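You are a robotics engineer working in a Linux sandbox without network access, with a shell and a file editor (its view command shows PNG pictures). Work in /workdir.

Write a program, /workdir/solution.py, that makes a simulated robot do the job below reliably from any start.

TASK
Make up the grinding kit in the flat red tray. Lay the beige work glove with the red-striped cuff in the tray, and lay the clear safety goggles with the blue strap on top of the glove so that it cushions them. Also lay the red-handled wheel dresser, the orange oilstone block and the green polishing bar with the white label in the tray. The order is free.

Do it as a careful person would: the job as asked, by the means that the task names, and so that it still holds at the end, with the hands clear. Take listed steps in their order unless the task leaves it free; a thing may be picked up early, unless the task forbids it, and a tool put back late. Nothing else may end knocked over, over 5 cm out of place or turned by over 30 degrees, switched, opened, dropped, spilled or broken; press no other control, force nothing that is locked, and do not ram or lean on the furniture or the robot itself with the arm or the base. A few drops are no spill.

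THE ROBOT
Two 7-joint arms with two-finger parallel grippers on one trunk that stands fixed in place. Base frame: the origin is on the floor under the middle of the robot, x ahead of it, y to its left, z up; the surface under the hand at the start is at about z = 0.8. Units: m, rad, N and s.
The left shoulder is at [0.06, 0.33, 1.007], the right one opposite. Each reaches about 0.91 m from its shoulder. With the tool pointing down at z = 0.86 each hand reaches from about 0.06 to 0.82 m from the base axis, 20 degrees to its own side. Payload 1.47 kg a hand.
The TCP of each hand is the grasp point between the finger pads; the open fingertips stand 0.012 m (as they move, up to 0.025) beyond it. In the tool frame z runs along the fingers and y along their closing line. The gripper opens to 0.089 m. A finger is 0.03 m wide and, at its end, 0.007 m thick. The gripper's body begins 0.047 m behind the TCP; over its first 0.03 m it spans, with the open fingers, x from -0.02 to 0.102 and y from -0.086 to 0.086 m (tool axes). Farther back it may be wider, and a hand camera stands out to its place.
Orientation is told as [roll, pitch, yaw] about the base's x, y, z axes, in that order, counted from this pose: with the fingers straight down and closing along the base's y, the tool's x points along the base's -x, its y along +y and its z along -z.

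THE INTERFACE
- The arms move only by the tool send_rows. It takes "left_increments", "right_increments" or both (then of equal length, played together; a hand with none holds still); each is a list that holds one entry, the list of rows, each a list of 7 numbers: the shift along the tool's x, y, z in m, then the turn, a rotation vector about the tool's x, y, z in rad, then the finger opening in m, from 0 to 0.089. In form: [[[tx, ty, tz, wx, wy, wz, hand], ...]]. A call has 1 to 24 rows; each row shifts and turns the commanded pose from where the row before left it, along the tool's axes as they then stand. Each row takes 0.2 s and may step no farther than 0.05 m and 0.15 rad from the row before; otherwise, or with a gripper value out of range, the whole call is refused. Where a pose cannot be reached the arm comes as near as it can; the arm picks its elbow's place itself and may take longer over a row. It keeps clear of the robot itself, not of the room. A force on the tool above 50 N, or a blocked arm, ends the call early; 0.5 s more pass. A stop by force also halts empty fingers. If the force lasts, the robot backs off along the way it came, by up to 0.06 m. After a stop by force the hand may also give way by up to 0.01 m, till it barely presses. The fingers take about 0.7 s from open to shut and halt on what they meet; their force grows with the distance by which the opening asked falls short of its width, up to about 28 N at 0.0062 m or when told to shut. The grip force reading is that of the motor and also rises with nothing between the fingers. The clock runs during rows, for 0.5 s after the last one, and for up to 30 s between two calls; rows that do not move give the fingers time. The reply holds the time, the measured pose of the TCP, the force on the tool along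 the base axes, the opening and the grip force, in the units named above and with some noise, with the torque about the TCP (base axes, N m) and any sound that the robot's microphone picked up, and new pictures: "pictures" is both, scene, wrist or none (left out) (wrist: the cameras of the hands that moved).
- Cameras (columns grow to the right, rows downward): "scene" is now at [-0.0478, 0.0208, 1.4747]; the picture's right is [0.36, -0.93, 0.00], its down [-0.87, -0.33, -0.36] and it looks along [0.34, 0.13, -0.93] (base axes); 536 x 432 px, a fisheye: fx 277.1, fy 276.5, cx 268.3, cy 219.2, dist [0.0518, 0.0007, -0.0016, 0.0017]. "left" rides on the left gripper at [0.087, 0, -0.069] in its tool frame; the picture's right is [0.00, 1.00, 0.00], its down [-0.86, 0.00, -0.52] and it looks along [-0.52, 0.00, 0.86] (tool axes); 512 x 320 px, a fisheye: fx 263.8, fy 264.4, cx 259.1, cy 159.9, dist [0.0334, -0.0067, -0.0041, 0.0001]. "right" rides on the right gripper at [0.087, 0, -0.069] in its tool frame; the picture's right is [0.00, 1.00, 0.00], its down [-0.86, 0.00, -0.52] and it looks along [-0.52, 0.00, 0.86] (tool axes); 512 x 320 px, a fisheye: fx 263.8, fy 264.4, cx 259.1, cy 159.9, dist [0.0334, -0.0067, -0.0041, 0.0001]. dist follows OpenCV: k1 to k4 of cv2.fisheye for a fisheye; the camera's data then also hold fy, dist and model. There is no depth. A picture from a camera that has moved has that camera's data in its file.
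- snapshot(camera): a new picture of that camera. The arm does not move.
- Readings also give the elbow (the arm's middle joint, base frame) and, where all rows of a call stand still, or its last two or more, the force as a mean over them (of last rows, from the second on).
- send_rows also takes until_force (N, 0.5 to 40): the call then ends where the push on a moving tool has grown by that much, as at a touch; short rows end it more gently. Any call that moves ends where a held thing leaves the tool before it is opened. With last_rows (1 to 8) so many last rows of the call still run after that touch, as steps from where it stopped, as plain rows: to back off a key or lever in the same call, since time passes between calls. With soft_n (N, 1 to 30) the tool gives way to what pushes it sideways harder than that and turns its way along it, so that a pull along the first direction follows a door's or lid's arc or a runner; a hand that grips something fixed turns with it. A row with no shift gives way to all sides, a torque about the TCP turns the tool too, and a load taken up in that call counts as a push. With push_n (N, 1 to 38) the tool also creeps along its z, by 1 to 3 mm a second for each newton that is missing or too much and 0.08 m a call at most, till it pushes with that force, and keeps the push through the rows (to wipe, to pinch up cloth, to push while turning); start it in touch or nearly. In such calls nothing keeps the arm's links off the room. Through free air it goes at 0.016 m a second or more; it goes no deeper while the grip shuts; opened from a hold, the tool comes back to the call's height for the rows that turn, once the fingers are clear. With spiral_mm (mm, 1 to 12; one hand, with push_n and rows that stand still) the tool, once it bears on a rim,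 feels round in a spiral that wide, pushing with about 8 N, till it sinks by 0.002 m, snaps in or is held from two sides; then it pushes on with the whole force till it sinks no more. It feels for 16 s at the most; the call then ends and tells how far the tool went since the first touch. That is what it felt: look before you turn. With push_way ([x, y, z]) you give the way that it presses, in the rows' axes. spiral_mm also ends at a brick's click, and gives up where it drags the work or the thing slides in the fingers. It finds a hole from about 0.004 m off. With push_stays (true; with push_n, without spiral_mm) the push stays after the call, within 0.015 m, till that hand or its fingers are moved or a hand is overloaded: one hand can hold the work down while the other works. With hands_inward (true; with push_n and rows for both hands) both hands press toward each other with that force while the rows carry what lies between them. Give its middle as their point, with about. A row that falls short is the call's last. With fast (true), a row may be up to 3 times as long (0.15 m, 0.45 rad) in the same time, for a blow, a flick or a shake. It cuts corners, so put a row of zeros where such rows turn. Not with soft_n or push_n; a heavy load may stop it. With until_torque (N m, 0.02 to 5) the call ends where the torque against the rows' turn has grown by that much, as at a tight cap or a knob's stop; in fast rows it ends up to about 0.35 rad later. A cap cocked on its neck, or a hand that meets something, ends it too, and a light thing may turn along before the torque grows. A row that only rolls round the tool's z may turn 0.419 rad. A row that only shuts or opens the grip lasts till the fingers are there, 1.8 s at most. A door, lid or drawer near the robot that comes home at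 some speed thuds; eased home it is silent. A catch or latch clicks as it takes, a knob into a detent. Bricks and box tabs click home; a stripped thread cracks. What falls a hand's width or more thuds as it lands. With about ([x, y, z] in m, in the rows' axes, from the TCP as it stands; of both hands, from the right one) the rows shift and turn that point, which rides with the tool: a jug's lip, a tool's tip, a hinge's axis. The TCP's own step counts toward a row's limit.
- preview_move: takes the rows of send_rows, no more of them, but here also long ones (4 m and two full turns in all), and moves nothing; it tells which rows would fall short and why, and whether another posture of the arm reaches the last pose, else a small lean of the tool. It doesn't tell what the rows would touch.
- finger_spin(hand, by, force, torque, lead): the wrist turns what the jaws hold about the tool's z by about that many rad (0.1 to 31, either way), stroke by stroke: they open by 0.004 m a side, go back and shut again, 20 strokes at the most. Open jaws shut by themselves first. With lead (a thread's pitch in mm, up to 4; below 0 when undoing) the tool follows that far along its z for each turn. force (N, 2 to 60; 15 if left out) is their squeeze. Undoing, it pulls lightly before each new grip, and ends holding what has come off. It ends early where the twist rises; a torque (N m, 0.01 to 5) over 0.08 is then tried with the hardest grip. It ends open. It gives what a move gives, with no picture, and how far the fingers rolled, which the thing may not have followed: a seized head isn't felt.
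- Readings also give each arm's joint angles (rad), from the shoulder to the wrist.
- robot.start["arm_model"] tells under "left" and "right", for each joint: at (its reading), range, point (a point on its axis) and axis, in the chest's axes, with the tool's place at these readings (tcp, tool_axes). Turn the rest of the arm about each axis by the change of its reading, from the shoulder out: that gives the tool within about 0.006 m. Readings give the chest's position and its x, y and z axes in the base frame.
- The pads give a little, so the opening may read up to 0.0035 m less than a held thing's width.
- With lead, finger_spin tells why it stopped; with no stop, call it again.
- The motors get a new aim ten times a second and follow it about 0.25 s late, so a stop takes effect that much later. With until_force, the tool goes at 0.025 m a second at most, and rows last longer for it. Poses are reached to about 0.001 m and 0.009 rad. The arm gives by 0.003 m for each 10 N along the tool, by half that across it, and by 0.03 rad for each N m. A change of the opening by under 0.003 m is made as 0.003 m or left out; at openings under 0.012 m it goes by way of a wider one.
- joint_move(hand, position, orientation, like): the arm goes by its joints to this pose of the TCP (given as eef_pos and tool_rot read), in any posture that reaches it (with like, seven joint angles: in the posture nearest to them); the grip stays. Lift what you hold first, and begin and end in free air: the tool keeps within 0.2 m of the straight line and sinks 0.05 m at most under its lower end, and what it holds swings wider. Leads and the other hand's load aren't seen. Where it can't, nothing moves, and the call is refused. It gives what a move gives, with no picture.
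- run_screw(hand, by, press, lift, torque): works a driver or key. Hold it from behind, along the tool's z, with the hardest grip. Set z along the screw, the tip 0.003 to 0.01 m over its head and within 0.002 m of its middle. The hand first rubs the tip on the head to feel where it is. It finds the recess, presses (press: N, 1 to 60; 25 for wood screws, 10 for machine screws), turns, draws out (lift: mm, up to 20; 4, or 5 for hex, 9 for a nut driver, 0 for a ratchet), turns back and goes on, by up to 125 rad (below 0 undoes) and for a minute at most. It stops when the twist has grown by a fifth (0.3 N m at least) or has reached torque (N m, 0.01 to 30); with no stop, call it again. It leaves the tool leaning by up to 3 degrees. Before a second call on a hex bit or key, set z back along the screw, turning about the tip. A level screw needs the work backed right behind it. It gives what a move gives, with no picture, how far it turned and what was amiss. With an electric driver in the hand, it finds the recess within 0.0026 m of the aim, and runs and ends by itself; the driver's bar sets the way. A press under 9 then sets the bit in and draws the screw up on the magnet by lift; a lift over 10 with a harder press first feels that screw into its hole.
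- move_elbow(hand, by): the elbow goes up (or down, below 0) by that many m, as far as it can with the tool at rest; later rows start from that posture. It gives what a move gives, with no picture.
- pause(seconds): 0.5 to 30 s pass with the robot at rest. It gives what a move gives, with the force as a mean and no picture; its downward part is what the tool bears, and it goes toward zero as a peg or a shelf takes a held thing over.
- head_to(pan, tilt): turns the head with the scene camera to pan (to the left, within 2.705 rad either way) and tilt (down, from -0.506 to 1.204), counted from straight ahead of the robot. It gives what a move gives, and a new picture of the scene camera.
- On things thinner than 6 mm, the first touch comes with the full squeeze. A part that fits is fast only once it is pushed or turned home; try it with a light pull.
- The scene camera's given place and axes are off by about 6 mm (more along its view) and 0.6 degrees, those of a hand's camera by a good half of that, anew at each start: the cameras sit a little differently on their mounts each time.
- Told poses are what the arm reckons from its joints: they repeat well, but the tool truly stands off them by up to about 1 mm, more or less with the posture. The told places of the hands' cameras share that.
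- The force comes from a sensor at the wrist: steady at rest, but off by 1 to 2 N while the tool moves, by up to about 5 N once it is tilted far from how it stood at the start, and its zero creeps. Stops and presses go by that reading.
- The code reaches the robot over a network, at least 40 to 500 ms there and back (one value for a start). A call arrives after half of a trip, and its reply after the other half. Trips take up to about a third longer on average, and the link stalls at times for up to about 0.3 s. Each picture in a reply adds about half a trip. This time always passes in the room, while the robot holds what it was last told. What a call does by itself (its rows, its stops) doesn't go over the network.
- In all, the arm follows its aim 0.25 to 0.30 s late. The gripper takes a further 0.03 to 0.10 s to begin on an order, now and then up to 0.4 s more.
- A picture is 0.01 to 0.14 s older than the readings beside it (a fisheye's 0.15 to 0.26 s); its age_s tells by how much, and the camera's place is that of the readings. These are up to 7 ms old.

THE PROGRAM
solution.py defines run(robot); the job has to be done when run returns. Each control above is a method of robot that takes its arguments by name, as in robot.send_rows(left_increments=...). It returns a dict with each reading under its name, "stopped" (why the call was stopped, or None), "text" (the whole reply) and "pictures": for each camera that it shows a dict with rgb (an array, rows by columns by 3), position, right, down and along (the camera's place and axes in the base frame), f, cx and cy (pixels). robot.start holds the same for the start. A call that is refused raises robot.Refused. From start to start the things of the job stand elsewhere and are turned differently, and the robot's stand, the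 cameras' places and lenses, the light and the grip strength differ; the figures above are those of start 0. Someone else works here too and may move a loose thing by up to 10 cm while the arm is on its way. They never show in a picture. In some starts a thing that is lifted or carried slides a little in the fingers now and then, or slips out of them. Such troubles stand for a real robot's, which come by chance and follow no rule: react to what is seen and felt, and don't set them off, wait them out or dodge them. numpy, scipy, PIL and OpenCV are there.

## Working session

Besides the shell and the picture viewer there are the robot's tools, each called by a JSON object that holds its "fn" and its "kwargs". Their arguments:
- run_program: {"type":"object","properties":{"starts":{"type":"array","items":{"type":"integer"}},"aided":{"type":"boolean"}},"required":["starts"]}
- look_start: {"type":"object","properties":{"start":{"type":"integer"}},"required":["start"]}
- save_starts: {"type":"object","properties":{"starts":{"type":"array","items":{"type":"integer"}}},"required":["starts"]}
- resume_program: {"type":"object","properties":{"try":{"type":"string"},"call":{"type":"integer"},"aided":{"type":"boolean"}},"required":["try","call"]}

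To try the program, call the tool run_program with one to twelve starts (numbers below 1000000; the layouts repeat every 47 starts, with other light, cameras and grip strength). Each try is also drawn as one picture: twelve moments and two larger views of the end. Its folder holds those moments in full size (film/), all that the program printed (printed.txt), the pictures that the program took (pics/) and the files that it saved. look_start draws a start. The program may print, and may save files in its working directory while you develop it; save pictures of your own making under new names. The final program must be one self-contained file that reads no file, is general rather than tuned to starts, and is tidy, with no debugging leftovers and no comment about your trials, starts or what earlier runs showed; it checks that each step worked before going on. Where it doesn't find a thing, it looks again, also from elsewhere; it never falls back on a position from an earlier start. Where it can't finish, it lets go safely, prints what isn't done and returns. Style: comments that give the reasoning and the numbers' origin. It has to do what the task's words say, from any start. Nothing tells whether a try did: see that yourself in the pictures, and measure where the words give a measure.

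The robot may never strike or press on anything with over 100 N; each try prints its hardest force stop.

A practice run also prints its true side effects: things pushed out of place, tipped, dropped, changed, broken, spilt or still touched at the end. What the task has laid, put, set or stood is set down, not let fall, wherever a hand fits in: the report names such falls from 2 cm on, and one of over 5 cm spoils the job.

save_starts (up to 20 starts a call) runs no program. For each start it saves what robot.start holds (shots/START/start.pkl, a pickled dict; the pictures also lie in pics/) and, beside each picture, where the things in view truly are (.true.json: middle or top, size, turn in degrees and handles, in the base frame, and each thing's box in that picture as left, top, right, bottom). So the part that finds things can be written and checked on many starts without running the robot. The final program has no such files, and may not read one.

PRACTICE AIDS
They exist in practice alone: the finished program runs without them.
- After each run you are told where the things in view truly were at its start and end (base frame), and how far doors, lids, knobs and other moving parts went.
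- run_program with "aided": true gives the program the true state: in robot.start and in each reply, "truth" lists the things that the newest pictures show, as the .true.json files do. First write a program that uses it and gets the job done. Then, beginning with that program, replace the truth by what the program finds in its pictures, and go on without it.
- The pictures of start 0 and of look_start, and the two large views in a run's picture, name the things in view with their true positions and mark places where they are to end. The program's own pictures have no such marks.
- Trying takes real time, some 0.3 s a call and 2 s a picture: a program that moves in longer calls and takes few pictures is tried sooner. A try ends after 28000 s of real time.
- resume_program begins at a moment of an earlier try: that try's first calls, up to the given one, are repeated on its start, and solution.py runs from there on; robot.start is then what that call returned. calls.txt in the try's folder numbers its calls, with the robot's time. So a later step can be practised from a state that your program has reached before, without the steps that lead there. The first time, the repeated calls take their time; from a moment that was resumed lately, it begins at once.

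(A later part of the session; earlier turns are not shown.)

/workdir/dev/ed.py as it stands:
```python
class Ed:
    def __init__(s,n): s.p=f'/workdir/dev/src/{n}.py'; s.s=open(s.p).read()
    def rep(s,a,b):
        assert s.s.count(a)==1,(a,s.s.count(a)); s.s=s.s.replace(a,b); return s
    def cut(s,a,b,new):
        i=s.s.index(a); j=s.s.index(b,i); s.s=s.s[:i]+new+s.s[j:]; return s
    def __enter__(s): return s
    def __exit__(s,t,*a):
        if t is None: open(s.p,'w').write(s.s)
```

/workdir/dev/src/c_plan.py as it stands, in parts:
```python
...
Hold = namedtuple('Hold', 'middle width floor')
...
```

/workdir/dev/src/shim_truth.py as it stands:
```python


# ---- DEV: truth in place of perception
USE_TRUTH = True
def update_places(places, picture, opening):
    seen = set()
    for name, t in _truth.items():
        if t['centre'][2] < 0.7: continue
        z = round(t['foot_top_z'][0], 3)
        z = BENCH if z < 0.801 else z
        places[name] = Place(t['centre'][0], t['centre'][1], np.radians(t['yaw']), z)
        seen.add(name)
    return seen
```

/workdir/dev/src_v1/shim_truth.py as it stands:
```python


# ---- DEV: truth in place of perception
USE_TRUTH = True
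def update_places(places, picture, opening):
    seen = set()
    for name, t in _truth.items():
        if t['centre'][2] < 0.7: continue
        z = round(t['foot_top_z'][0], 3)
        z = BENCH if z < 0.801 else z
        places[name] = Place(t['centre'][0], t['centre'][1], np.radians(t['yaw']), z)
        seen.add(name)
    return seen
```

```bash
cd /workdir; cat dev/src/b_see.py; cat dev/src/shim.py; cat dev/build.sh; cat dev/x15.py
```

```text
# ---------------------------------------------------------------------- seeing

# A part of a thing that shows in one colour: an upright prism.  Its outline is kept
# as points with their outward normals, and the heights of its lower and upper edge.
Part = namedtuple('Part', 'colour points normals heights')
EDGE_STEP = 0.006


def prism(colour, corners, heights=(), closed=True):
    """A Part from its corners (u, v) or (u, v, low, high), clockwise and in mm."""
    corners = np.array([(*corner, *heights)[:4] for corner in corners + corners[:closed]]) / 1000
    points, normals = [], []
    for a, b in zip(corners, corners[1:]):
        count = int(np.linalg.norm((b - a)[:2]) / EDGE_STEP) + 1
        points += [a + (b - a) * (i + 0.5) / count for i in range(count)]
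        normals += [unit(np.array([a[1] - b[1], b[0] - a[0], 0]))] * count
    points = np.array(points)
    return Part(colour, points[:, :2] @ np.eye(2, 3), np.array(normals), points[:, 2:])


def box(back, front, half_width):
    return [(back, half_width), (front, half_width), (front, -half_width), (back, -half_width)]


def mirrored(half):
    """A line of corners from the middle (u = 0) outwards, with its mirror image before it."""
    return [(-u, *rest) for u, *rest in half[:0:-1]] + half


# The outlines were fitted to hand-camera pictures from many sides.
MODEL = {
    'tray': [prism('red', box(-210, 210, 150), (0, 25))],
    # The leather alone, as the cuff is too like the tray; a second layer shows at the -v side.
    'glove': [prism('beige', [
        (-42, 64), (-8, 61), (15, 74), (51, 81), (62, 70), (55, 57), (111, 57), (120, 42), (107, 31),
        (123, 23), (124, 12), (112, 3), (119, -17), (109, -26), (98, -32), (104, -43),
        (96, -63, 1, 7), (-45, -64, 1, 7), (-45, -37, 1, 7), (-53, -33)], (19, 22))],
    # The strap, which sags towards its back, and the frame round the clear lens.
    'goggles': [
        prism('blue', mirrored([(0, 78, 2, 20), (26, 78, 2, 20), (55, 67, 9, 27), (76, 46, 16, 34),
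                                (83, 19, 23, 41), (78, -6, 29, 47)])
              + mirrored([(0, 75, 2, 20), (25, 75, 2, 20), (53, 64, 9, 27), (73, 44, 16, 34),
                          (80, 19, 23, 41), (75, -6, 29, 47)])[::-1]),
        prism('pale', mirrored([(0, -39, 23, 72), (29, -34, 9, 72), (54, -22, 0, 64), (76, -4, 26, 48)])
              + mirrored([(0, -80, 28, 76), (34, -75, 14, 75), (69, -53, 12, 69), (75, -35, 11, 54)])[::-1])],
    'bar': [prism('green', box(-60, 60, 17.5), (2, 28))],
    'stone': [prism('orange', box(-60, 60, 20), (1, 19))],
    'dresser': [prism('scarlet', box(-76, 59, 11), (6, 17)),
                prism('pale', box(59, 74, 18), (0, 23), closed=False)],
    'can': [prism('pale', [(31 * np.cos(a), -31 * np.sin(a)) for a in np.arange(16) * np.pi / 8], (0, 200))],
}
LOPSIDED = ('glove', 'goggles', 'dresser')      # the others look the same end for end
# The part of the bench plane that is searched, in cells of 4 mm: the bench and a margin.
CELL = 0.004
GROUND = np.stack(np.meshgrid(np.arange(0.16, 1.04, CELL), np.arange(-0.62, 1.0, CELL), BENCH),
                  -1)[:, :, 0]

# What a picture shows of a thing: its place, the share of its outline that is in
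# view, the share of that which lies on a colour edge, and how far off it may be.
Sighting = namedtuple('Sighting', 'place shown match doubt')


# For each point of a silhouette: its normal, how far along that it goes with the thing's
# shift and turn, how far out the picture's edge lies, that edge's strength, and the fall
# in colour at the point itself (NaN out of view).
Edges = namedtuple('Edges', 'points normals slopes misses weights falls')


def nudged(place, step):
    """A place after a small step: x, y, and a turn given as the way it makes at 60 mm."""
    return Place(place.x + step[0], place.y + step[1], wrap(place.yaw + step[2] / 0.06), place.z)


def ramp(value, zero, one):
    return np.clip((value - zero) / (one - zero), 0, 1)


class Picture:
    """A camera's picture as maps of how much each pixel has each of the things' colours."""

    def __init__(self, camera, mount=None, fingers=()):
        """camera: a picture as the robot gives it.  fingers: sets of points that hide things."""
        self.camera = camera
        self.aim(np.zeros(6) if mount is None else mount)
        rgb = cv2.GaussianBlur(np.asarray(camera['rgb'], np.float32), (0, 0), 0.7) + 4
        for points in fingers:
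            hull = cv2.convexHull(self.pixels(points).round().astype(np.int32))
            hidden = cv2.fillConvexPoly(np.zeros(rgb.shape[:2], np.uint8), hull, 1)
            rgb[cv2.dilate(hidden, np.ones((21, 21))) > 0] = np.nan
        # Colour ratios do not change with the light's strength; the grey bench shows its cast.
        ratios = np.log(rgb[..., ::2] / rgb[..., 1:2])
        bench = self.sample(ratios, GROUND[70:340:3, 65:170:3]).reshape(-1, 2)
        grey = bench[abs(bench).max(1) < 0.25]
        r, b = np.moveaxis(ratios - np.median(np.vstack([grey, np.zeros((50, 2))]), 0), -1, 0)
        light = np.log(rgb.max(-1))
        lit = ramp(light, 3.4, 4.2)     # in the dark, grain makes any colour
        red = ramp(b, -0.33, -0.18)
        colourless = ramp(np.hypot(r, b), 0.26, 0.14)
        green = lit * ramp(np.minimum(-r, -b), 0.08, 0.24)
        span = int(0.1 * camera['f'] / (self.eye[2] - BENCH))       # the label is within 50 mm
        beside_green = cv2.dilate(np.nan_to_num(green), np.ones((span, span)))
        self.colours = {
            'red': red * ramp(r, 0.1, 0.35) * ramp(light, 3.0, 3.6),
            'scarlet': red * ramp(r, 0.62, 0.98) * ramp(light, 4.2, 4.8),
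            'orange': lit * ramp(r, 0.22, 0.45) * ramp(-b, 0.18, 0.36),
            'beige': (ramp(light, 4.0, 4.9) * ramp(-b, 0.07, 0.17)
                      * ramp(r, 0.36, 0.22) * ramp(r, -0.03, 0.05)),
            'green': np.maximum(green, beside_green * colourless * ramp(light, 4.8, 5.1)),
            'blue': lit * ramp(b, 0.03, 0.2),
            'pale': colourless * ramp(light, 3.9, 5.3),
        }

    def aim(self, mount):
        """Set the camera's pose: as told, plus the mount's shift and turn in its own axes."""
        told = np.array([self.camera[axis] for axis in ('right', 'down', 'along')]).T
        self.eye = self.camera['position'] + told @ mount[:3]
        self.axes = told @ Rotation.from_rotvec(mount[3:]).as_matrix()

    def pixels(self, points):
        """Where points appear, by OpenCV's fisheye model."""
        c = self.camera
        x, y, z = np.moveaxis((points - self.eye) @ self.axes, -1, 0)
        radius = np.hypot(x, y) + 1e-9
        angle = np.minimum(np.arctan2(radius, z), 1.5)
        scale = angle * np.polyval([*c['dist'][::-1], 1], angle ** 2) / radius
        return np.stack([c['cx'] + c['f'] * scale * x, c['cy'] + c['fy'] * scale * y], -1)

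    def sample(self, image, points):
        """An image's values at a grid of points; NaN where they are not in view."""
        return cv2.remap(image.astype(np.float32), self.pixels(points).astype(np.float32), None,
                         cv2.INTER_LINEAR, borderValue=(np.nan,) * 4)

    def guesses(self, name):
        """The likeliest places for a thing: a template of it is slid over the bench's plane."""
        layers = []
        for part in MODEL[name]:
            low, high = part.heights.mean(0)
            # A tall thing's picture is smeared over the plane: it is taken slice by slice.
            for height in np.linspace(low, high, 3) if high - low > 0.1 else [(low + high) / 2]:
                ground = self.sample(self.colours[part.colour], GROUND + height * UP)
                layers.append((part, np.nan_to_num(ground)))
        half = int(np.hypot(*SIZE[name][:2]) / 2 / CELL) + 12
        yaws = np.arange(1 if name == 'can' else 36 if name in LOPSIDED else 18) * np.pi / 18
        scores = np.zeros((len(yaws), *GROUND.shape[:2]), np.float32)
        for (i, yaw), (part, ground) in itertools.product(enumerate(yaws), layers):
            corners = ((part.points @ rot(UP, yaw).T)[:, :2] / CELL + half).round().astype(np.int32)
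            inside = cv2.fillPoly(np.zeros((2 * half + 1,) * 2, np.float32), [corners], 1)
            around = cv2.dilate(inside, np.ones((21, 21))) - inside
            scores[i] += cv2.filter2D(ground, -1, inside / inside.sum() - around / around.sum())
        found = []
        while len(found) < 3 and scores.max() > 0.15 * len(layers):
            i, row, column = np.unravel_index(scores.argmax(), scores.shape)
            found.append(Place(*GROUND[row, column, :2], wrap(yaws[i]), BENCH))
            scores[np.ix_(abs(wrap(yaws - yaws[i])) < 0.6, abs(GROUND[:, 0, 1] - found[-1].y) < 0.05,
                          abs(GROUND[0, :, 0] - found[-1].x) < 0.05)] = 0
        return found

    def silhouette(self, part, place):
        """Points on a part's outline as the camera sees it, and their level outward normals."""
        points, normals = to_base(place, part.points), part.normals @ rot(UP, place.yaw).T
        # A side that faces the camera shows its lower edge, the others their upper one.
        facing = ((self.eye - points) * normals).sum(1) > 0
        rows = [(points + np.outer(np.where(facing, *part.heights.T), UP), normals)]
        for i in np.flatnonzero(facing != np.roll(facing, 1)):      # the upright edges between
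            across = np.cross(unit(points[i] - self.eye), UP)
            heights = np.arange(*part.heights[i] + [0.015, -0.015], EDGE_STEP / np.linalg.norm(across))
            across = unit(across) * np.sign(across @ (normals[i] + normals[i - 1]))
            rows.append(((points[i] + points[i - 1]) / 2 + np.outer(heights, UP),
                         np.tile(across, (len(heights), 1))))
        return [np.vstack(column) for column in zip(*rows)]

    def edges(self, name, place, reach):
        """Look along a thing's silhouette for edges of its colours, about `reach` to each side."""
        pixel = max(np.linalg.norm(self.eye - to_base(place, [0, 0, 0])) / self.camera['f'], 0.0012)
        reach = max(reach, pixel)
        half = int(2 * reach / pixel) + 3
        offsets, rows = np.arange(-half, half + 1) * pixel, []
        for part in MODEL[name]:
            points, normals = self.silhouette(part, place)
            colour = self.sample(self.colours[part.colour],
                                 points[:, None] + offsets[:, None] * normals[:, None])
            rows.append((points, normals, colour[:, :-4] - colour[:, 4:]))  # its fall over 4 pixels
        points, normals, falls = (np.vstack(column) for column in zip(*rows))
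        offsets = offsets[2:-2]
        pulls = np.maximum(np.nan_to_num(falls), 0) ** 2 * np.exp(-(offsets / reach) ** 2 / 2)
        levers = np.cross(points - [place.x, place.y, 0], normals)[:, 2]
        return Edges(points, normals, np.c_[normals[:, :2], levers / 0.06],
                     pulls @ offsets / (pulls.sum(1) + 1e-6), np.sqrt(pulls.max(1)),
                     falls[:, half - 3:half].max(1))

    def fit(self, name, place, places):
        """Shift and turn a thing's model till its silhouette lies on the picture's edges."""
        for reach in np.geomspace(0.016, 0.002, 10):
            place = place._replace(z=foot_height(name, place, places))
            edges = self.edges(name, place, reach)
            stiffness = edges.slopes.T * edges.weights @ edges.slopes + 0.3 * np.eye(3)
            place = nudged(place, np.linalg.solve(stiffness, edges.slopes.T * edges.weights @ edges.misses))
        shown = np.isfinite(edges.falls)
        match = ramp(edges.falls[shown], 0.1, 0.4).sum() / max(shown.sum(), 1)
        # The camera's place is off by about a hundredth of the distance, and more at a slant.
        sight = self.eye - to_base(place, [0, 0, 0])
        doubt = 0.01 * sight @ sight / sight[2] + 0.01 * np.trace(np.linalg.inv(stiffness)[:2, :2])
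        if name in places and name not in LOPSIDED:     # keep its ends as they were called
            place = place._replace(yaw=places[name].yaw + wrap(2 * (place.yaw - places[name].yaw)) / 2)
        return Sighting(place, shown.mean(), match, doubt)

    def find(self, name, places):
        """The best sighting of a thing, or None.  Its last place is believed more readily."""
        sightings = [self.fit(name, guess, places) for guess in self.guesses(name)]
        sightings = [s for s in sightings if s.shown > 0.7 and s.match > 0.6]
        if name in places:
            again = self.fit(name, places[name], places)
            if again.shown > 0.25 and again.match > 0.5:
                sightings.append(again._replace(match=again.match + 0.02))
        return max([s for s in sightings if s.doubt < 0.035],
                   key=lambda s: s.shown * (s.match - 0.4), default=None)


def foot_height(name, place, places):
    """The height of what a thing at this place rests on."""
    if name != 'tray':
        for under, half, top in (('glove', (0.125, 0.07), SIZE['glove'][2]),
                                 ('tray', TRAY_ROOM, TRAY_FLOOR - BENCH)):
            if under in places and under != name:
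                if (abs(to_own(places[under], [place.x, place.y, 0])[:2]) < half).all():
                    return places[under].z + top
    return BENCH


def mount_error(pictures, tray):
    """A hand camera's true shift and turn, from its pictures of the tray at several headings.

    The mount's error turns with the hand and the tray does not, so one least-squares
    fit of all the edges tells them apart.  It also allows for blur widening the tray.
    """
    mount = np.zeros(6)
    for reach in (0.012, 0.006, 0.003, 0.002):
        rows = []
        for picture in pictures:
            picture.aim(mount)
            points, normals, slopes, misses, weights, _ = picture.edges('tray', tray, reach)
            rays = points - picture.eye
            # How far a measured edge goes along its normal as its ray is shifted.
            drift = normals - np.outer((normals * rays).sum(1) / rays[:, 2], UP)
            width = np.linalg.norm(rays, axis=1) * np.linalg.norm(drift, axis=1)
            row = np.c_[-drift @ picture.axes, np.cross(drift, rays) @ picture.axes, slopes, width, misses]
            rows.append(weights[:, None] * row / 0.002)     # an edge is good to 2 mm
        # What the pictures leave open stays small: the mount is good to 3 mm and 0.3 degrees.
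        usual = np.repeat([0.003, 0.005], 3)
        rows = np.vstack(rows + [np.c_[np.diag(1 / usual), np.zeros((6, 4)), -mount / usual]])
        step = np.linalg.lstsq(rows[:, :-1], rows[:, -1], rcond=None)[0]
        mount, tray = mount + step[:6], nudged(tray, step[6:9])
    return mount


# ---- DEV logging
import pickle, sys, time, io
np.set_printoptions(precision=3, suppress=True, linewidth=200)
_NM={'red tray':'tray','work gloves':'glove','safety goggles':'goggles','polishing bar':'bar','oilstone':'stone','wheel dresser':'dresser','spindle oil aerosol can':'can'}
_truth={}; _n=[0]
def _stack():
    f=sys._getframe(2); out=[]
    while f and f.f_code.co_name!='work' and len(out)<9:
        if f.f_code.co_name not in ('play','follow','call','_call','_w','photograph','<listcomp>'): out.append(f.f_code.co_name)
        f=f.f_back
    return '<'.join(out[:3])
_call0=Job.call
def _call(self,control,**a):
    r=_call0(self,control,**a); _n[0]+=1
    h=a.get('hand') or ('left' if 'left_increments' in a else 'right' if 'right_increments' in a else None)
    if h:
        n=len(a.get(h+'_increments',[[]])[0]); o={k:v for k,v in a.items() if k in('until_force','push_n')}
        print('%3d %6.1f %s %-28s n%-2d %s p %s r %s F %s w %.4f q %s %s'%(_n[0],r['clock'],h[0],_stack(),n,''.join(k[0]+str(v) for k,v in o.items()),r[h+'_eef_pos'],np.round(r[h+'_tool_rot'],2).tolist(),r[h+'_force'],r[h+'_width'],np.round(r[h+'_joint angles'],1).tolist(),('STOP '+r['stopped'][:110]) if r['stopped'] else ''))
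        for t in r.get('truth') or []:
            if t['name']=='work gloves' and 'glove' in _stack(): print('      GLOVE',t['centre'],t['yaw'],t['tilt'],t['foot_top_z'])
        for line in r['text'].split('\n'):
            if any(w in line.lower() for w in ('sound','thud','short','heard')): print('      TEXT',line[:200])
    if r.get('pictures') and control=='snapshot':
        _truth.clear()
        for t in r.get('truth') or []:
            if t['name'] in _NM: _truth[_NM[t['name']]]=t
            elif t['name']=='tray': _truth.setdefault('tray',dict(centre=t['top'],yaw=t['yaw'],foot_top_z=[0.8,0.825],tilt=0))
            else: print('      OTHER',t)
        for c,p in r['pictures'].items():
            if not globals().get('MOCK'): pickle.dump(dict(picture=p,camera=c,width=self.readings.get(c+'_width'),truth=dict(_truth),mount=self.mounts.get(c),places={k:tuple(v) for k,v in self.places.items()},where=_stack(),readings={k:v for k,v in self.readings.items() if k not in('pictures','truth','text')}),open('view_%03d_%s.pkl'%(_n[0],c),'wb'))
            print('%3d %6.1f PICTURE %s %s'%(_n[0],self.readings['clock'],c,_stack()),' '.join('%s(%.3f %.3f %d z%.3f-%.3f t%d)'%(k,*t['centre'][:2],t['yaw'],*t['foot_top_z'],t['tilt']) for k,t in _truth.items()))
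    return r
Job.call=_call
_find0=Picture.find
def _find(self,name,places,*a,**k):
    s=_find0(self,name,places,*a,**k); old=places.get(name)
    if s and (old is None or apart(old,s.place)>0.006 and s.doubt<0.012 or apart(old,s.place)>0.03): print('      SEEN %s %.3f %.3f %.0f z%.3f shown %.2f match %.2f doubt %.0f moved %.0f'%(name,*s.place[:2],np.degrees(s.place.yaw),s.place.z,s.shown,s.match,s.doubt*1e3,apart(old,s.place)*1e3 if old else -1))
    return s
Picture.find=_find
_me0=mount_error
def mount_error(*a):
    m=_me0(*a); print('    MOUNT',(m[:3]*1e3).round(1),np.degrees(m[3:]).round(2)); return m
_plan0=Job.plan
def _plan(self,name,*a,**k):
    t=time.time(); p=_plan0(self,name,*a,**k)
    ang=lambda R:np.round([np.arcsin(np.clip(R[2,0]/np.hypot(R[2,0],R[2,2]),-1,1)),np.arcsin(R[2,1]),heading(R[:,1])+np.pi/2],2)
    if p is None: print('    PLAN',name,'NONE',np.array(self.places[name]))
    else:
        tg=place_on(self.places['glove' if name=='goggles' else 'tray'],p.spot)
        print('    PLAN %s %s %s cost %.1f open %.3f pick %s hold %s at %s spot %s target %.3f %.3f %d (%.1fs)'%(name,np.array(self.places[name]),p.hand,p.cost,p.opening,ang(p.pick[1]),ang(p.hold[1]),p.hold[0],np.array(p.spot)[:3],tg.x,tg.y,np.degrees(tg.yaw),time.time()-t))
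    return p
Job.plan=_plan
_arr0=plan_arranging
def plan_arranging(places,*a):
    t=time.time(); p=_arr0(places,*a); g=places['glove']; tr=places['tray']
    print('    ARRANGE from',to_own(tr,[g.x,g.y,0])[:2],'%.0f'%np.degrees(wrap(g.yaw-tr.yaw)),p and (p.hand,round(p.cost,1),np.array(p.spot)[:3]),'(%.1fs)'%(time.time()-t))
    return p
_route0=route
def route(*a,**k):
    w,c=_route0(*a,**k)
    if c>12: print('    ROUTE cost %.1f'%c,a[1][0],'->',a[2][0])
    return w,c
_run0=run
def run(robot):
    # the full log goes to a file; only setbacks are printed
    buf=io.StringIO()
    try:
        with contextlib.redirect_stdout(buf): _run0(robot)
    finally:
        open('log.txt','w').write(buf.getvalue())
        for line in buf.getvalue().split('\n'):
            if line and not line[0] in ' 0123456789': print(line[:330])
cd /workdir/dev/src
case $1 in
 truth) cat a_base.py c_plan.py d_job.py shim.py shim_truth.py $2 > ../../solution.py;;
 log) cat a_base.py b_see.py c_plan.py d_job.py shim.py $2 > ../../solution.py;;
 final) cat a_base.py b_see.py c_plan.py d_job.py > ../../solution.py;;
esac
python3 -m py_compile ../../solution.py && wc -l ../../solution.py

def gt(job):
    t=[t for t in job.readings['truth'] if t['name']=='work gloves'][0]
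    return Place(*t['centre'][:2],np.radians(t['yaw']),BENCH),t
def _run(robot):
    global GLOVE_SLANT
    job=Job(robot); job.survey(); h='left'; job.calibrate(h)
    rng=np.random.default_rng(int(abs(np.sum(robot.start['pictures']['scene']['rgb'].astype(int))))+SEED)
    job.inspect(h,'glove'); g0=job.places['glove']; g0=g0._replace(x=max(g0.x,0.45))
    for trial in range(NT):
        g=job.places['glove']
        if apart(g,g0)>0.03:
            tr=job.places['tray']; spot=Place(*to_own(tr,[g0.x,g0.y,0])[:2],g0.yaw-tr.yaw,0)
            c,hand,press=plan_slide(job.places,g0)
            if hand: job.slide_glove(Plan(c,hand,PRESS_OPENING,press,press,spot))
            job.inspect(h,'glove'); g=job.places['glove']
        t=gt(job)[1]
        if t['foot_top_z'][1]>0.832 or t['tilt']>10: print('> NOT FLAT',t['foot_top_z']); break
        ob=blocks(job.places,['glove'])
        for _ in range(30):
            u,v,GLOVE_SLANT,tw,pi,push=draw(rng)
            HOLD['glove']=HOLD['glove']._replace(middle=(u,v,0.0255))
            steps=pinching(tw,pi); pick=steps[0][0]+rot(UP,-GLOVE_SLANT)@(0.026*EY),steps[0][1]
            if max(effort(h,pose_at(g,p),WIDEST,ob) for p in (pick,steps[-1],raised(steps[-1],0.11)))<4: break
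        else: print('> no option'); break
        tag='u %.0f v %.0f sl %.2f tw %d pi %.2f push %d'%(u*1e3,v*1e3,GLOVE_SLANT,tw,pi,push)
        plan=Plan(0,h,WIDEST,pick,steps[-1][:2],None,steps)
        job.travel(h,raised(pose_at(g,pick),0.04)); ta=gt(job)[0]
        if np.hypot(ta.x-g.x,ta.y-g.y)>0.02: job.inspect(h,'glove'); continue
        try: short=job.descend('glove',plan,beyond=0.008)
        except Setback as s: print('  @ TOP',tag); job.rise(h,0.05); job.inspect(h,'glove'); continue
        job.reach(h,[raised(pose_at(g,p),short+0.003) for p in (pick,steps[0])],step=0.004)
        p1,_=gt(job); o1=to_own(ta,to_base(p1,[u,0.055,0]))
        job.play(h,[steps[0]]*4+steps,push_n=float(push)); w1=job.width(h); t1=gt(job)[1]
        job.set_fingers(h,0); w2=job.width(h); f2=job.readings[h+'_force'][2]
        start=job.pose(h); job.follow(h,[raised(start,0.03)],step=0.01)
        tent=gt(job)[1]['tilt']>30
        if tent: job.follow(h,[raised(start,0.115)],step=0.012)
        p3,t3=gt(job); w3=job.width(h); ok=t3['foot_top_z'][0]>0.81
        job.call('pause',seconds=0.5); job.call('snapshot',camera=h); F=job.readings[h+'_force'][2]; Tq=np.array(job.readings[h+'_wrist_torque'])@rot(UP,g.yaw)
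        line='@ %s %s | sh %.1f pushed %.0f w %.0f t %d w %.0f F %.0f w %.1f low %.0f yaw %.0f F %.1f T %.2f'%('OK ' if ok else 'DRP' if tent else 'BAD',tag,short*1e3,(0.055-o1[1])*1e3,w1*1e3,t1['tilt'],w2*1e3,f2,w3*1e3,(t3['foot_top_z'][0]-0.8)*1e3,np.degrees(wrap(p3.yaw-g.yaw)),F,Tq[1])
        if tent:
            above,landed,down=(pose_at(place_on(g0,GLOVE_AIM),p) for p in draping(plan.hold))
            job.follow(h,[above],step=0.02); job.follow(h,[landed],step=0.01,until_force=TOUCH)
            job.press_along(h,down,10.0,19); d1=job.pose(h)[0][2]-down[0][2]
            d2=job.lower(h,down)
            job.set_fingers(h,0.07); job.rise(h,0.07); job.places['glove']=g0
        else: job.lower(h,start); job.set_fingers(h,0.07); job.rise(h,0.05)
        try: job.inspect(h,'glove')
        except Setback: print('> unseen',line); break
        p4=job.places['glove']; t4=gt(job)[1]
        line+=' -> %s %.0f top %.0f'%(np.round(to_own(g0 if tent else g,[p4.x,p4.y,0])[:2]*1000).astype(int).tolist(),np.degrees(wrap(p4.yaw-g0.yaw)),(t4['foot_top_z'][1]-0.8)*1e3)
        print('  '+line)
_run0=_run
SEED=0; NT=8
def draw(rng):
    return rng.choice([0.079,0.086,0.093,0.100]),rng.choice([-0.030,-0.036]),rng.choice([0.15,0.3]),rng.choice([0,np.pi]),0,8
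```

```bash
cd /workdir; grep -h "@ " runs/028_*/log.txt | awk '{k="u"$4" v"$6" sl"$8; c[k" "$2]++} END{for(k in c) print k, c[k]}' | sort -V; grep -h "@ " runs/028_*/log.txt | grep "sl 0.15" | grep -E "u (93|100)" | sort -k4,4n -k6,6n| cut -c1-200; grep -h "SEEN can" runs/028_*/log.txt | head -40
```

```text
u79 v-30 sl0.15 BAD 9
u79 v-30 sl0.30 DRP 2
u79 v-30 sl0.30 OK 1
u79 v-36 sl0.15 BAD 5
u79 v-36 sl0.30 DRP 5
u79 v-36 sl0.30 OK 1
u86 v-30 sl0.15 BAD 3
u86 v-30 sl0.15 OK 4
u86 v-30 sl0.30 DRP 8
u86 v-36 sl0.15 BAD 4
u86 v-36 sl0.15 OK 1
u86 v-36 sl0.30 DRP 3
u86 v-36 sl0.30 OK 2
u93 v-30 sl0.15 OK 7
u93 v-30 sl0.30 DRP 7
u93 v-36 sl0.15 OK 7
u93 v-36 sl0.30 DRP 3
u93 v-36 sl0.30 OK 1
u100 v-30 sl0.15 DRP 1
u100 v-30 sl0.30 DRP 6
u100 v-30 sl0.30 OK 4
u100 v-36 sl0.15 DRP 1
u100 v-36 sl0.15 OK 2
u100 v-36 sl0.30 DRP 3
u100 v-36 sl0.30 OK 1
  @ OK  u 93 v -36 sl 0.15 tw 0 pi 0.00 push 8 | sh -0.2 pushed 14 w 54 t 43 w 38 F 25 w 33.1 low 36 yaw -4 F -0.6 T -0.18 -> [-1, 3] -6 top 26
  @ OK  u 93 v -36 sl 0.15 tw 0 pi 0.00 push 8 | sh -0.3 pushed 10 w 52 t 47 w 35 F 17 w 33.1 low 41 yaw -7 F -2.7 T 0.02 -> [-2, 4] -4 top 26
  @ OK  u 93 v -36 sl 0.15 tw 0 pi 0.00 push 8 | sh -0.4 pushed 8 w 52 t 47 w 36 F 19 w 32.9 low 32 yaw -9 F -2.4 T -0.00 -> [-3, 4] -2 top 26
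  @ OK  u 93 v -36 sl 0.15 tw 0 pi 0.00 push 8 | sh 0.1 pushed 12 w 52 t 46 w 38 F 19 w 34.0 low 36 yaw -5 F -2.2 T -0.09 -> [-4, -2] -1 top 26
  @ OK  u 93 v -36 sl 0.15 tw 3 pi 0.00 push 8 | sh -0.3 pushed 15 w 53 t 46 w 37 F 21 w 34.4 low 40 yaw -4 F -1.0 T -0.17 -> [-4, 0] -3 top 26
  @ OK  u 93 v -36 sl 0.15 tw 3 pi 0.00 push 8 | sh -0.4 pushed 8 w 51 t 48 w 36 F 9 w 34.8 low 15 yaw -18 F -1.8 T -0.12 -> [-10, 29] -18 top 26
  @ OK  u 93 v -36 sl 0.15 tw 3 pi 0.00 push 8 | sh -0.5 pushed 13 w 53 t 44 w 36 F 17 w 35.2 low 43 yaw -8 F -1.8 T -0.13 -> [-1, 6] -4 top 26
  @ OK  u 93 v -30 sl 0.15 tw 0 pi 0.00 push 8 | sh -0.1 pushed 6 w 54 t 53 w 40 F 13 w 35.9 low 30 yaw -25 F -1.3 T -0.13 -> [23, 63] -17 top 26
  @ OK  u 93 v -30 sl 0.15 tw 0 pi 0.00 push 8 | sh -0.1 pushed 8 w 52 t 49 w 36 F 14 w 32.5 low 21 yaw -12 F -2.2 T -0.24 -> [-1, 5] -3 top 26
  @ OK  u 93 v -30 sl 0.15 tw 0 pi 0.00 push 8 | sh -0.4 pushed 7 w 51 t 48 w 36 F 10 w 32.3 low 27 yaw -11 F -1.6 T -0.13 -> [-1, 6] -2 top 26
  @ OK  u 93 v -30 sl 0.15 tw 0 pi 0.00 push 8 | sh -0.5 pushed 12 w 52 t 48 w 36 F 11 w 34.7 low 36 yaw -4 F -0.7 T -0.15 -> [5, -1] 0 top 26
  @ OK  u 93 v -30 sl 0.15 tw 0 pi 0.00 push 8 | sh -0.5 pushed 13 w 54 t 46 w 36 F 17 w 33.8 low 37 yaw -8 F -2.4 T -0.09 -> [0, 3] -2 top 26
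  @ OK  u 93 v -30 sl 0.15 tw 0 pi 0.00 push 8 | sh 0.1 pushed 8 w 53 t 52 w 38 F 8 w 35.6 low 36 yaw -22 F -2.1 T -0.19 -> [-10, 30] -15 top 26
  @ OK  u 93 v -30 sl 0.15 tw 3 pi 0.00 push 8 | sh -0.4 pushed 4 w 54 t 55 w 41 F 10 w 40.7 low 59 yaw -1 F -1.5 T -0.13 -> [3, 4] 3 top 26
  @ DRP u 100 v -36 sl 0.15 tw 0 pi 0.00 push 8 | sh -0.4 pushed 11 w 52 t 47 w 35 F 11 w 29.9 low 9 yaw -14 F -1.5 T -0.18 -> [5, 16] -11 top 26
  @ OK  u 100 v -36 sl 0.15 tw 0 pi 0.00 push 8 | sh -0.3 pushed 12 w 53 t 45 w 33 F 19 w 30.9 low 33 yaw -9 F -1.6 T -0.16 -> [-2, 2] -1 top 26
  @ OK  u 100 v -36 sl 0.15 tw 0 pi 0.00 push 8 | sh -0.3 pushed 9 w 49 t 48 w 32 F 17 w 30.4 low 40 yaw -6 F -1.4 T -0.10 -> [1, 5] -2 top 26
  @ DRP u 100 v -30 sl 0.15 tw 3 pi 0.00 push 8 | sh -0.3 pushed 2 w 47 t 51 w 35 F 20 w 30.0 low 10 yaw -12 F -2.6 T -0.00 -> [6, 10] -3 top 26
      SEEN can 0.669 0.774 2 z0.800 shown 1.00 match 0.89 doubt 23 moved -1
      SEEN can 0.647 0.764 13 z0.800 shown 0.60 match 0.95 doubt 11 moved 8
      SEEN can 0.682 0.769 2 z0.800 shown 1.00 match 0.85 doubt 24 moved -1
      SEEN can 0.645 0.669 4 z0.800 shown 1.00 match 0.69 doubt 22 moved -1
      SEEN can 0.587 0.720 4 z0.800 shown 1.00 match 0.87 doubt 21 moved -1
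      SEEN can 0.585 0.718 -1 z0.800 shown 0.59 match 0.97 doubt 11 moved 8
      SEEN can 0.584 0.717 -7 z0.800 shown 0.60 match 0.94 doubt 7 moved 8
      SEEN can 0.585 0.717 -1 z0.800 shown 0.59 match 0.96 doubt 11 moved 8
      SEEN can 0.585 0.718 -0 z0.800 shown 0.59 match 0.96 doubt 11 moved 8
      SEEN can 0.736 0.719 -3 z0.800 shown 1.00 match 0.83 doubt 24 moved -1
      SEEN can 0.732 0.665 -4 z0.800 shown 1.00 match 0.82 doubt 22 moved -1
      SEEN can 0.836 0.777 -4 z0.800 shown 1.00 match 0.73 doubt 27 moved -1
      SEEN can 0.635 0.652 5 z0.800 shown 1.00 match 0.70 doubt 21 moved -1
      SEEN can 0.584 0.733 5 z0.800 shown 1.00 match 0.87 doubt 21 moved -1
      SEEN can 0.582 0.719 -7 z0.800 shown 0.58 match 0.96 doubt 7 moved 7
      SEEN can 0.583 0.719 -1 z0.800 shown 0.59 match 0.97 doubt 11 moved 7
      SEEN can 0.583 0.720 -1 z0.800 shown 0.57 match 0.99 doubt 11 moved 7
      SEEN can 0.583 0.719 -1 z0.800 shown 0.59 match 0.98 doubt 11 moved 7
      SEEN can 0.583 0.720 -1 z0.800 shown 0.57 match 0.97 doubt 11 moved 7
      SEEN can 0.583 0.720 -1 z0.800 shown 0.57 match 0.98 doubt 11 moved 7
      SEEN can 0.749 0.729 -3 z0.800 shown 1.00 match 0.84 doubt 24 moved -1
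```

```bash
cd /workdir/dev; python3 - <<'E'
from ed import Ed
with Ed('c_plan') as e:
    e.rep("'glove': Hold((0.095, -0.030, 0.0255)","'glove': Hold((0.094, -0.034, 0.0255)")
    e.rep("GLOVE_SLANT = 0.15\n","GLOVE_SLANT = 0.155\n")
E
cd ..; bash dev/build.sh log
```

```text
1392 ../../solution.py
```

{"fn": "run_program", "kwargs": {"starts": [0,1,2,3,4,5,6,7,8,9,10,11], "aided": true}}

```text
start 0: the program ran to its end; ended at 358 s after 160 calls; force stops 0; side effects: none; picture: runs/029_start0/film.png
truly, at the start (base frame, m): work gloves middle [0.363, 0.539, 0.813], turned -88.0 degrees; tray top [0.49, 0.048, 0.802], turned 150.0 degrees; safety goggles middle [0.667, 0.585, 0.837], turned -85.0 degrees; wheel dresser middle [0.37, -0.283, 0.812], turned -146.0 degrees; oilstone middle [0.736, -0.239, 0.81], turned 0.0 degrees; polishing bar middle [0.616, 0.376, 0.815], turned -163.0 degrees; red tray middle [0.49, 0.048, 0.812], turned 150.0 degrees; spindle oil aerosol can middle [0.6, 0.83, 0.92], turned 60.0 degrees
truly, at the end (base frame, m): work gloves middle [0.472, 0.121, 0.816], turned -31.0 degrees; tray top [0.49, 0.048, 0.802], turned 150.0 degrees; safety goggles middle [0.47, 0.115, 0.866], turned -120.0 degrees; wheel dresser middle [0.362, 0.017, 0.815], turned -30.0 degrees; oilstone middle [0.638, 0.023, 0.813], turned 60.0 degrees; polishing bar middle [0.52, -0.075, 0.818], turned 150.0 degrees
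dresser: the dresser slipped out of the fingers
The kit is made up.

start 1: the program ran to its end; ended at 358 s after 159 calls; force stops 0; side effects: none; picture: runs/029_start1/film.png
truly, at the start (base frame, m): work gloves middle [0.457, 0.437, 0.813], turned 53.0 degrees; tray top [0.676, -0.052, 0.802], turned 10.0 degrees; safety goggles middle [0.768, 0.412, 0.837], turned 74.0 degrees; wheel dresser middle [0.532, -0.34, 0.812], turned 11.0 degrees; oilstone middle [0.772, -0.309, 0.81], turned 173.0 degrees; polishing bar middle [0.685, 0.196, 0.815], turned -26.0 degrees; red tray middle [0.676, -0.052, 0.812], turned 10.0 degrees
truly, at the end (base frame, m): work gloves middle [0.708, -0.005, 0.816], turned -173.0 degrees; tray top [0.676, -0.052, 0.802], turned 10.0 degrees; safety goggles middle [0.715, -0.022, 0.866], turned -83.0 degrees; wheel dresser middle [0.741, -0.133, 0.815], turned 10.0 degrees; oilstone middle [0.575, -0.162, 0.813], turned -170.0 degrees; polishing bar middle [0.521, -0.015, 0.818], turned -80.0 degrees
The kit is made up.

start 2: the program ran to its end; ended at 322 s after 147 calls; force stops 0; side effects: none; picture: runs/029_start2/film.png
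truly, at the start (base frame, m): work gloves middle [0.503, 0.3, 0.813], turned 50.0 degrees; tray top [0.623, -0.16, 0.802], turned -90.0 degrees; safety goggles middle [0.797, 0.354, 0.837], turned -8.0 degrees; wheel dresser middle [0.425, -0.455, 0.812], turned 175.0 degrees; oilstone middle [0.842, -0.445, 0.81], turned 103.0 degrees; polishing bar middle [0.725, 0.148, 0.815], turned 84.0 degrees; red tray middle [0.623, -0.16, 0.812], turned -90.0 degrees
truly, at the end (base frame, m): work gloves middle [0.665, -0.11, 0.816], turned 87.0 degrees; tray top [0.623, -0.16, 0.802], turned -90.0 degrees; safety goggles middle [0.681, -0.119, 0.866], turned -34.0 degrees; wheel dresser middle [0.649, -0.306, 0.815], turned -180.0 degrees; oilstone middle [0.53, -0.269, 0.813], turned 88.0 degrees; polishing bar middle [0.532, -0.041, 0.818], turned 90.0 degrees
The kit is made up.

start 3: the program ran to its end; ended at 399 s after 168 calls; force stops 0; side effects: none; picture: runs/029_start3/film.png
truly, at the start (base frame, m): work gloves middle [0.417, 0.233, 0.813], turned 174.0 degrees; tray top [0.568, -0.107, 0.802], turned -1.0 degrees; safety goggles middle [0.477, 0.438, 0.837], turned 23.0 degrees; wheel dresser middle [0.362, -0.338, 0.812], turned -168.0 degrees; oilstone middle [0.814, -0.398, 0.81], turned 107.0 degrees; polishing bar middle [0.721, 0.214, 0.815], turned 168.0 degrees; red tray middle [0.568, -0.107, 0.812], turned -1.0 degrees
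truly, at the end (base frame, m): work gloves middle [0.513, -0.063, 0.816], turned 178.0 degrees; tray top [0.568, -0.107, 0.802], turned -1.0 degrees; safety goggles middle [0.522, -0.058, 0.866], turned -82.0 degrees; wheel dresser middle [0.662, -0.198, 0.815], turned 179.0 degrees; oilstone middle [0.715, -0.054, 0.813], turned -92.0 degrees; polishing bar middle [0.458, -0.197, 0.818], turned 179.0 degrees
stone: the stone slipped out of the fingers
The kit is made up.

start 4: the program ran to its end; ended at 365 s after 157 calls; force stops 0; side effects: none; picture: runs/029_start4/film.png
truly, at the start (base frame, m): work gloves middle [0.46, 0.264, 0.813], turned 18.0 degrees; tray top [0.541, -0.133, 0.802], turned -76.0 degrees; safety goggles middle [0.771, 0.514, 0.837], turned 81.0 degrees; wheel dresser middle [0.434, -0.471, 0.812], turned -4.0 degrees; oilstone middle [0.841, -0.443, 0.81], turned -103.0 degrees; polishing bar middle [0.766, 0.297, 0.815], turned -61.0 degrees; red tray middle [0.541, -0.133, 0.812], turned -76.0 degrees
truly, at the end (base frame, m): work gloves middle [0.483, -0.094, 0.816], turned 102.0 degrees; tray top [0.541, -0.133, 0.802], turned -76.0 degrees; safety goggles middle [0.492, -0.097, 0.866], turned 10.0 degrees; wheel dresser middle [0.535, -0.284, 0.815], turned 14.0 degrees; oilstone middle [0.634, -0.136, 0.813], turned -76.0 degrees; polishing bar middle [0.6, 0.004, 0.818], turned -77.0 degrees
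The kit is made up.

start 5: the program ran to its end; ended at 325 s after 147 calls; force stops 0; side effects: none; picture: runs/029_start5/film.png
truly, at the start (base frame, m): work gloves middle [0.463, 0.413, 0.813], turned -74.0 degrees; tray top [0.688, -0.1, 0.802], turned -88.0 degrees; safety goggles middle [0.814, 0.489, 0.837], turned -146.0 degrees; wheel dresser middle [0.634, -0.362, 0.812], turned 13.0 degrees; oilstone middle [0.758, -0.37, 0.81], turned 90.0 degrees; polishing bar middle [0.764, 0.196, 0.815], turned 115.0 degrees; red tray middle [0.688, -0.1, 0.812], turned -88.0 degrees
truly, at the end (base frame, m): work gloves middle [0.727, -0.042, 0.816], turned 91.0 degrees; tray top [0.688, -0.1, 0.802], turned -88.0 degrees; safety goggles middle [0.738, -0.048, 0.866], turned -174.0 degrees; wheel dresser middle [0.743, -0.242, 0.815], turned 2.0 degrees; oilstone middle [0.604, -0.223, 0.813], turned 92.0 degrees; polishing bar middle [0.599, -0.033, 0.818], turned 92.0 degrees
The kit is made up.

start 6: the program ran to its end; ended at 322 s after 139 calls; force stops 0; side effects: none; picture: runs/029_start6/film.png
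truly, at the start (base frame, m): work gloves middle [0.43, 0.329, 0.813], turned 76.0 degrees; tray top [0.516, -0.146, 0.802], turned 2.0 degrees; safety goggles middle [0.803, 0.307, 0.837], turned 50.0 degrees; wheel dresser middle [0.568, -0.406, 0.812], turned 148.0 degrees; oilstone middle [0.83, -0.21, 0.81], turned -109.0 degrees; polishing bar middle [0.812, 0.076, 0.815], turned 117.0 degrees; red tray middle [0.516, -0.146, 0.812], turned 2.0 degrees
truly, at the end (base frame, m): work gloves middle [0.48, -0.119, 0.816], turned -4.0 degrees; tray top [0.516, -0.146, 0.802], turned 2.0 degrees; safety goggles middle [0.475, -0.128, 0.866], turned -93.0 degrees; wheel dresser middle [0.411, -0.247, 0.815], turned -178.0 degrees; oilstone middle [0.661, -0.205, 0.813], turned -87.0 degrees; polishing bar middle [0.671, -0.073, 0.818], turned 91.0 degrees
The kit is made up.

start 7: the program ran to its end; ended at 440 s after 197 calls; force stops 0; side effects: none; picture: runs/029_start7/film.png
truly, at the start (base frame, m): work gloves middle [0.513, 0.222, 0.813], turned -16.0 degrees; tray top [0.622, -0.083, 0.802], turned -176.0 degrees; safety goggles middle [0.711, 0.463, 0.837], turned -42.0 degrees; wheel dresser middle [0.644, -0.412, 0.812], turned 27.0 degrees; oilstone middle [0.805, -0.403, 0.81], turned -117.0 degrees; polishing bar middle [0.878, 0.152, 0.815], turned -132.0 degrees; red tray middle [0.622, -0.083, 0.812], turned -176.0 degrees
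truly, at the end (base frame, m): work gloves middle [0.585, 0.112, 0.834], turned -158.0 degrees; tray top [0.622, -0.083, 0.802], turned -176.0 degrees; safety goggles middle [0.711, 0.463, 0.837], turned -42.0 degrees; wheel dresser middle [0.471, -0.048, 0.818], turned 96.0 degrees; oilstone middle [0.692, -0.025, 0.813], turned -86.0 degrees; polishing bar middle [0.627, -0.156, 0.818], turned -176.0 degrees
glove: the glove slipped out of the fingers
glove: the fingers met something above the glove
glove: the glove is not to be seen from close by
glove: there is no way to grip the glove and set it down
glove: there is no way to grip the glove and set it down
bar: the bar slipped out of the fingers
stone: the stone slipped out of the fingers
stone: the stone slipped out of the fingers
Not done: glove, goggles

start 8: the program ran to its end; ended at 295 s after 138 calls; force stops 0; side effects: none; picture: runs/029_start8/film.png
truly, at the start (base frame, m): work gloves middle [0.475, 0.135, 0.813], turned 156.0 degrees; tray top [0.562, -0.214, 0.802], turned 89.0 degrees; safety goggles middle [0.679, 0.436, 0.837], turned 81.0 degrees; wheel dresser middle [0.325, -0.349, 0.812], turned 99.0 degrees; oilstone middle [0.823, -0.297, 0.81], turned -100.0 degrees; polishing bar middle [0.771, 0.048, 0.815], turned -104.0 degrees; red tray middle [0.562, -0.214, 0.812], turned 89.0 degrees
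truly, at the end (base frame, m): work gloves middle [0.529, -0.231, 0.816], turned 86.0 degrees; tray top [0.562, -0.214, 0.802], turned 89.0 degrees; safety goggles middle [0.536, -0.239, 0.866], turned -179.0 degrees; wheel dresser middle [0.662, -0.194, 0.815], turned 89.0 degrees; oilstone middle [0.658, -0.347, 0.813], turned -89.0 degrees; polishing bar middle [0.63, -0.059, 0.818], turned 179.0 degrees
The kit is made up.

start 9: the program ran to its end; ended at 343 s after 155 calls; force stops 0; side effects: none; picture: runs/029_start9/film.png
truly, at the start (base frame, m): work gloves middle [0.531, 0.381, 0.813], turned 3.0 degrees; tray top [0.766, -0.077, 0.802], turned 9.0 degrees; safety goggles middle [0.777, 0.593, 0.837], turned -179.0 degrees; wheel dresser middle [0.461, -0.331, 0.812], turned 157.0 degrees; oilstone middle [0.766, -0.355, 0.81], turned -47.0 degrees; polishing bar middle [0.744, 0.265, 0.815], turned -98.0 degrees; red tray middle [0.766, -0.077, 0.812], turned 9.0 degrees
truly, at the end (base frame, m): work gloves middle [0.795, -0.035, 0.816], turned -175.0 degrees; tray top [0.766, -0.077, 0.802], turned 9.0 degrees; safety goggles middle [0.8, -0.039, 0.866], turned 161.0 degrees; wheel dresser middle [0.673, -0.181, 0.815], turned -171.0 degrees; oilstone middle [0.83, -0.158, 0.813], turned 9.0 degrees; polishing bar middle [0.617, -0.035, 0.818], turned -81.0 degrees
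The kit is made up.

start 10: the program ran to its end; ended at 357 s after 148 calls; force stops 0; side effects: none; picture: runs/029_start10/film.png
truly, at the start (base frame, m): work gloves middle [0.539, 0.402, 0.813], turned 94.0 degrees; tray top [0.612, -0.069, 0.802], turned 176.0 degrees; safety goggles middle [0.818, 0.453, 0.837], turned -119.0 degrees; wheel dresser middle [0.604, -0.298, 0.812], turned 170.0 degrees; oilstone middle [0.81, -0.323, 0.81], turned 170.0 degrees; polishing bar middle [0.715, 0.236, 0.815], turned -110.0 degrees; red tray middle [0.612, -0.069, 0.812], turned 176.0 degrees
truly, at the end (base frame, m): work gloves middle [0.659, -0.028, 0.816], turned 175.0 degrees; tray top [0.612, -0.069, 0.802], turned 176.0 degrees; safety goggles middle [0.672, -0.021, 0.866], turned -102.0 degrees; wheel dresser middle [0.557, -0.157, 0.815], turned 176.0 degrees; oilstone middle [0.728, -0.167, 0.813], turned 176.0 degrees; polishing bar middle [0.472, -0.006, 0.818], turned -94.0 degrees
The kit is made up.

start 11: the program ran to its end; ended at 423 s after 209 calls; force stops 0; side effects: none; picture: runs/029_start11/film.png
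truly, at the start (base frame, m): work gloves middle [0.436, 0.367, 0.813], turned -104.0 degrees; tray top [0.742, -0.03, 0.802], turned 179.0 degrees; safety goggles middle [0.672, 0.591, 0.837], turned 69.0 degrees; wheel dresser middle [0.452, -0.169, 0.812], turned 113.0 degrees; oilstone middle [0.625, -0.337, 0.81], turned -1.0 degrees; polishing bar middle [0.642, 0.237, 0.815], turned 41.0 degrees; red tray middle [0.742, -0.03, 0.812], turned 179.0 degrees
truly, at the end (base frame, m): work gloves middle [0.78, 0.007, 0.816], turned 177.0 degrees; tray top [0.742, -0.03, 0.802], turned 179.0 degrees; safety goggles middle [0.763, 0.013, 0.866], turned -78.0 degrees; wheel dresser middle [0.786, -0.122, 0.815], turned 178.0 degrees; oilstone middle [0.62, -0.119, 0.813], turned -2.0 degrees; polishing bar middle [0.598, 0.043, 0.818], turned 88.0 degrees
bar: the bar slipped out of the fingers
stone: the stone slipped out of the fingers
stone: the stone slipped out of the fingers
goggles: the goggles slipped out of the fingers
The kit is made up.
```

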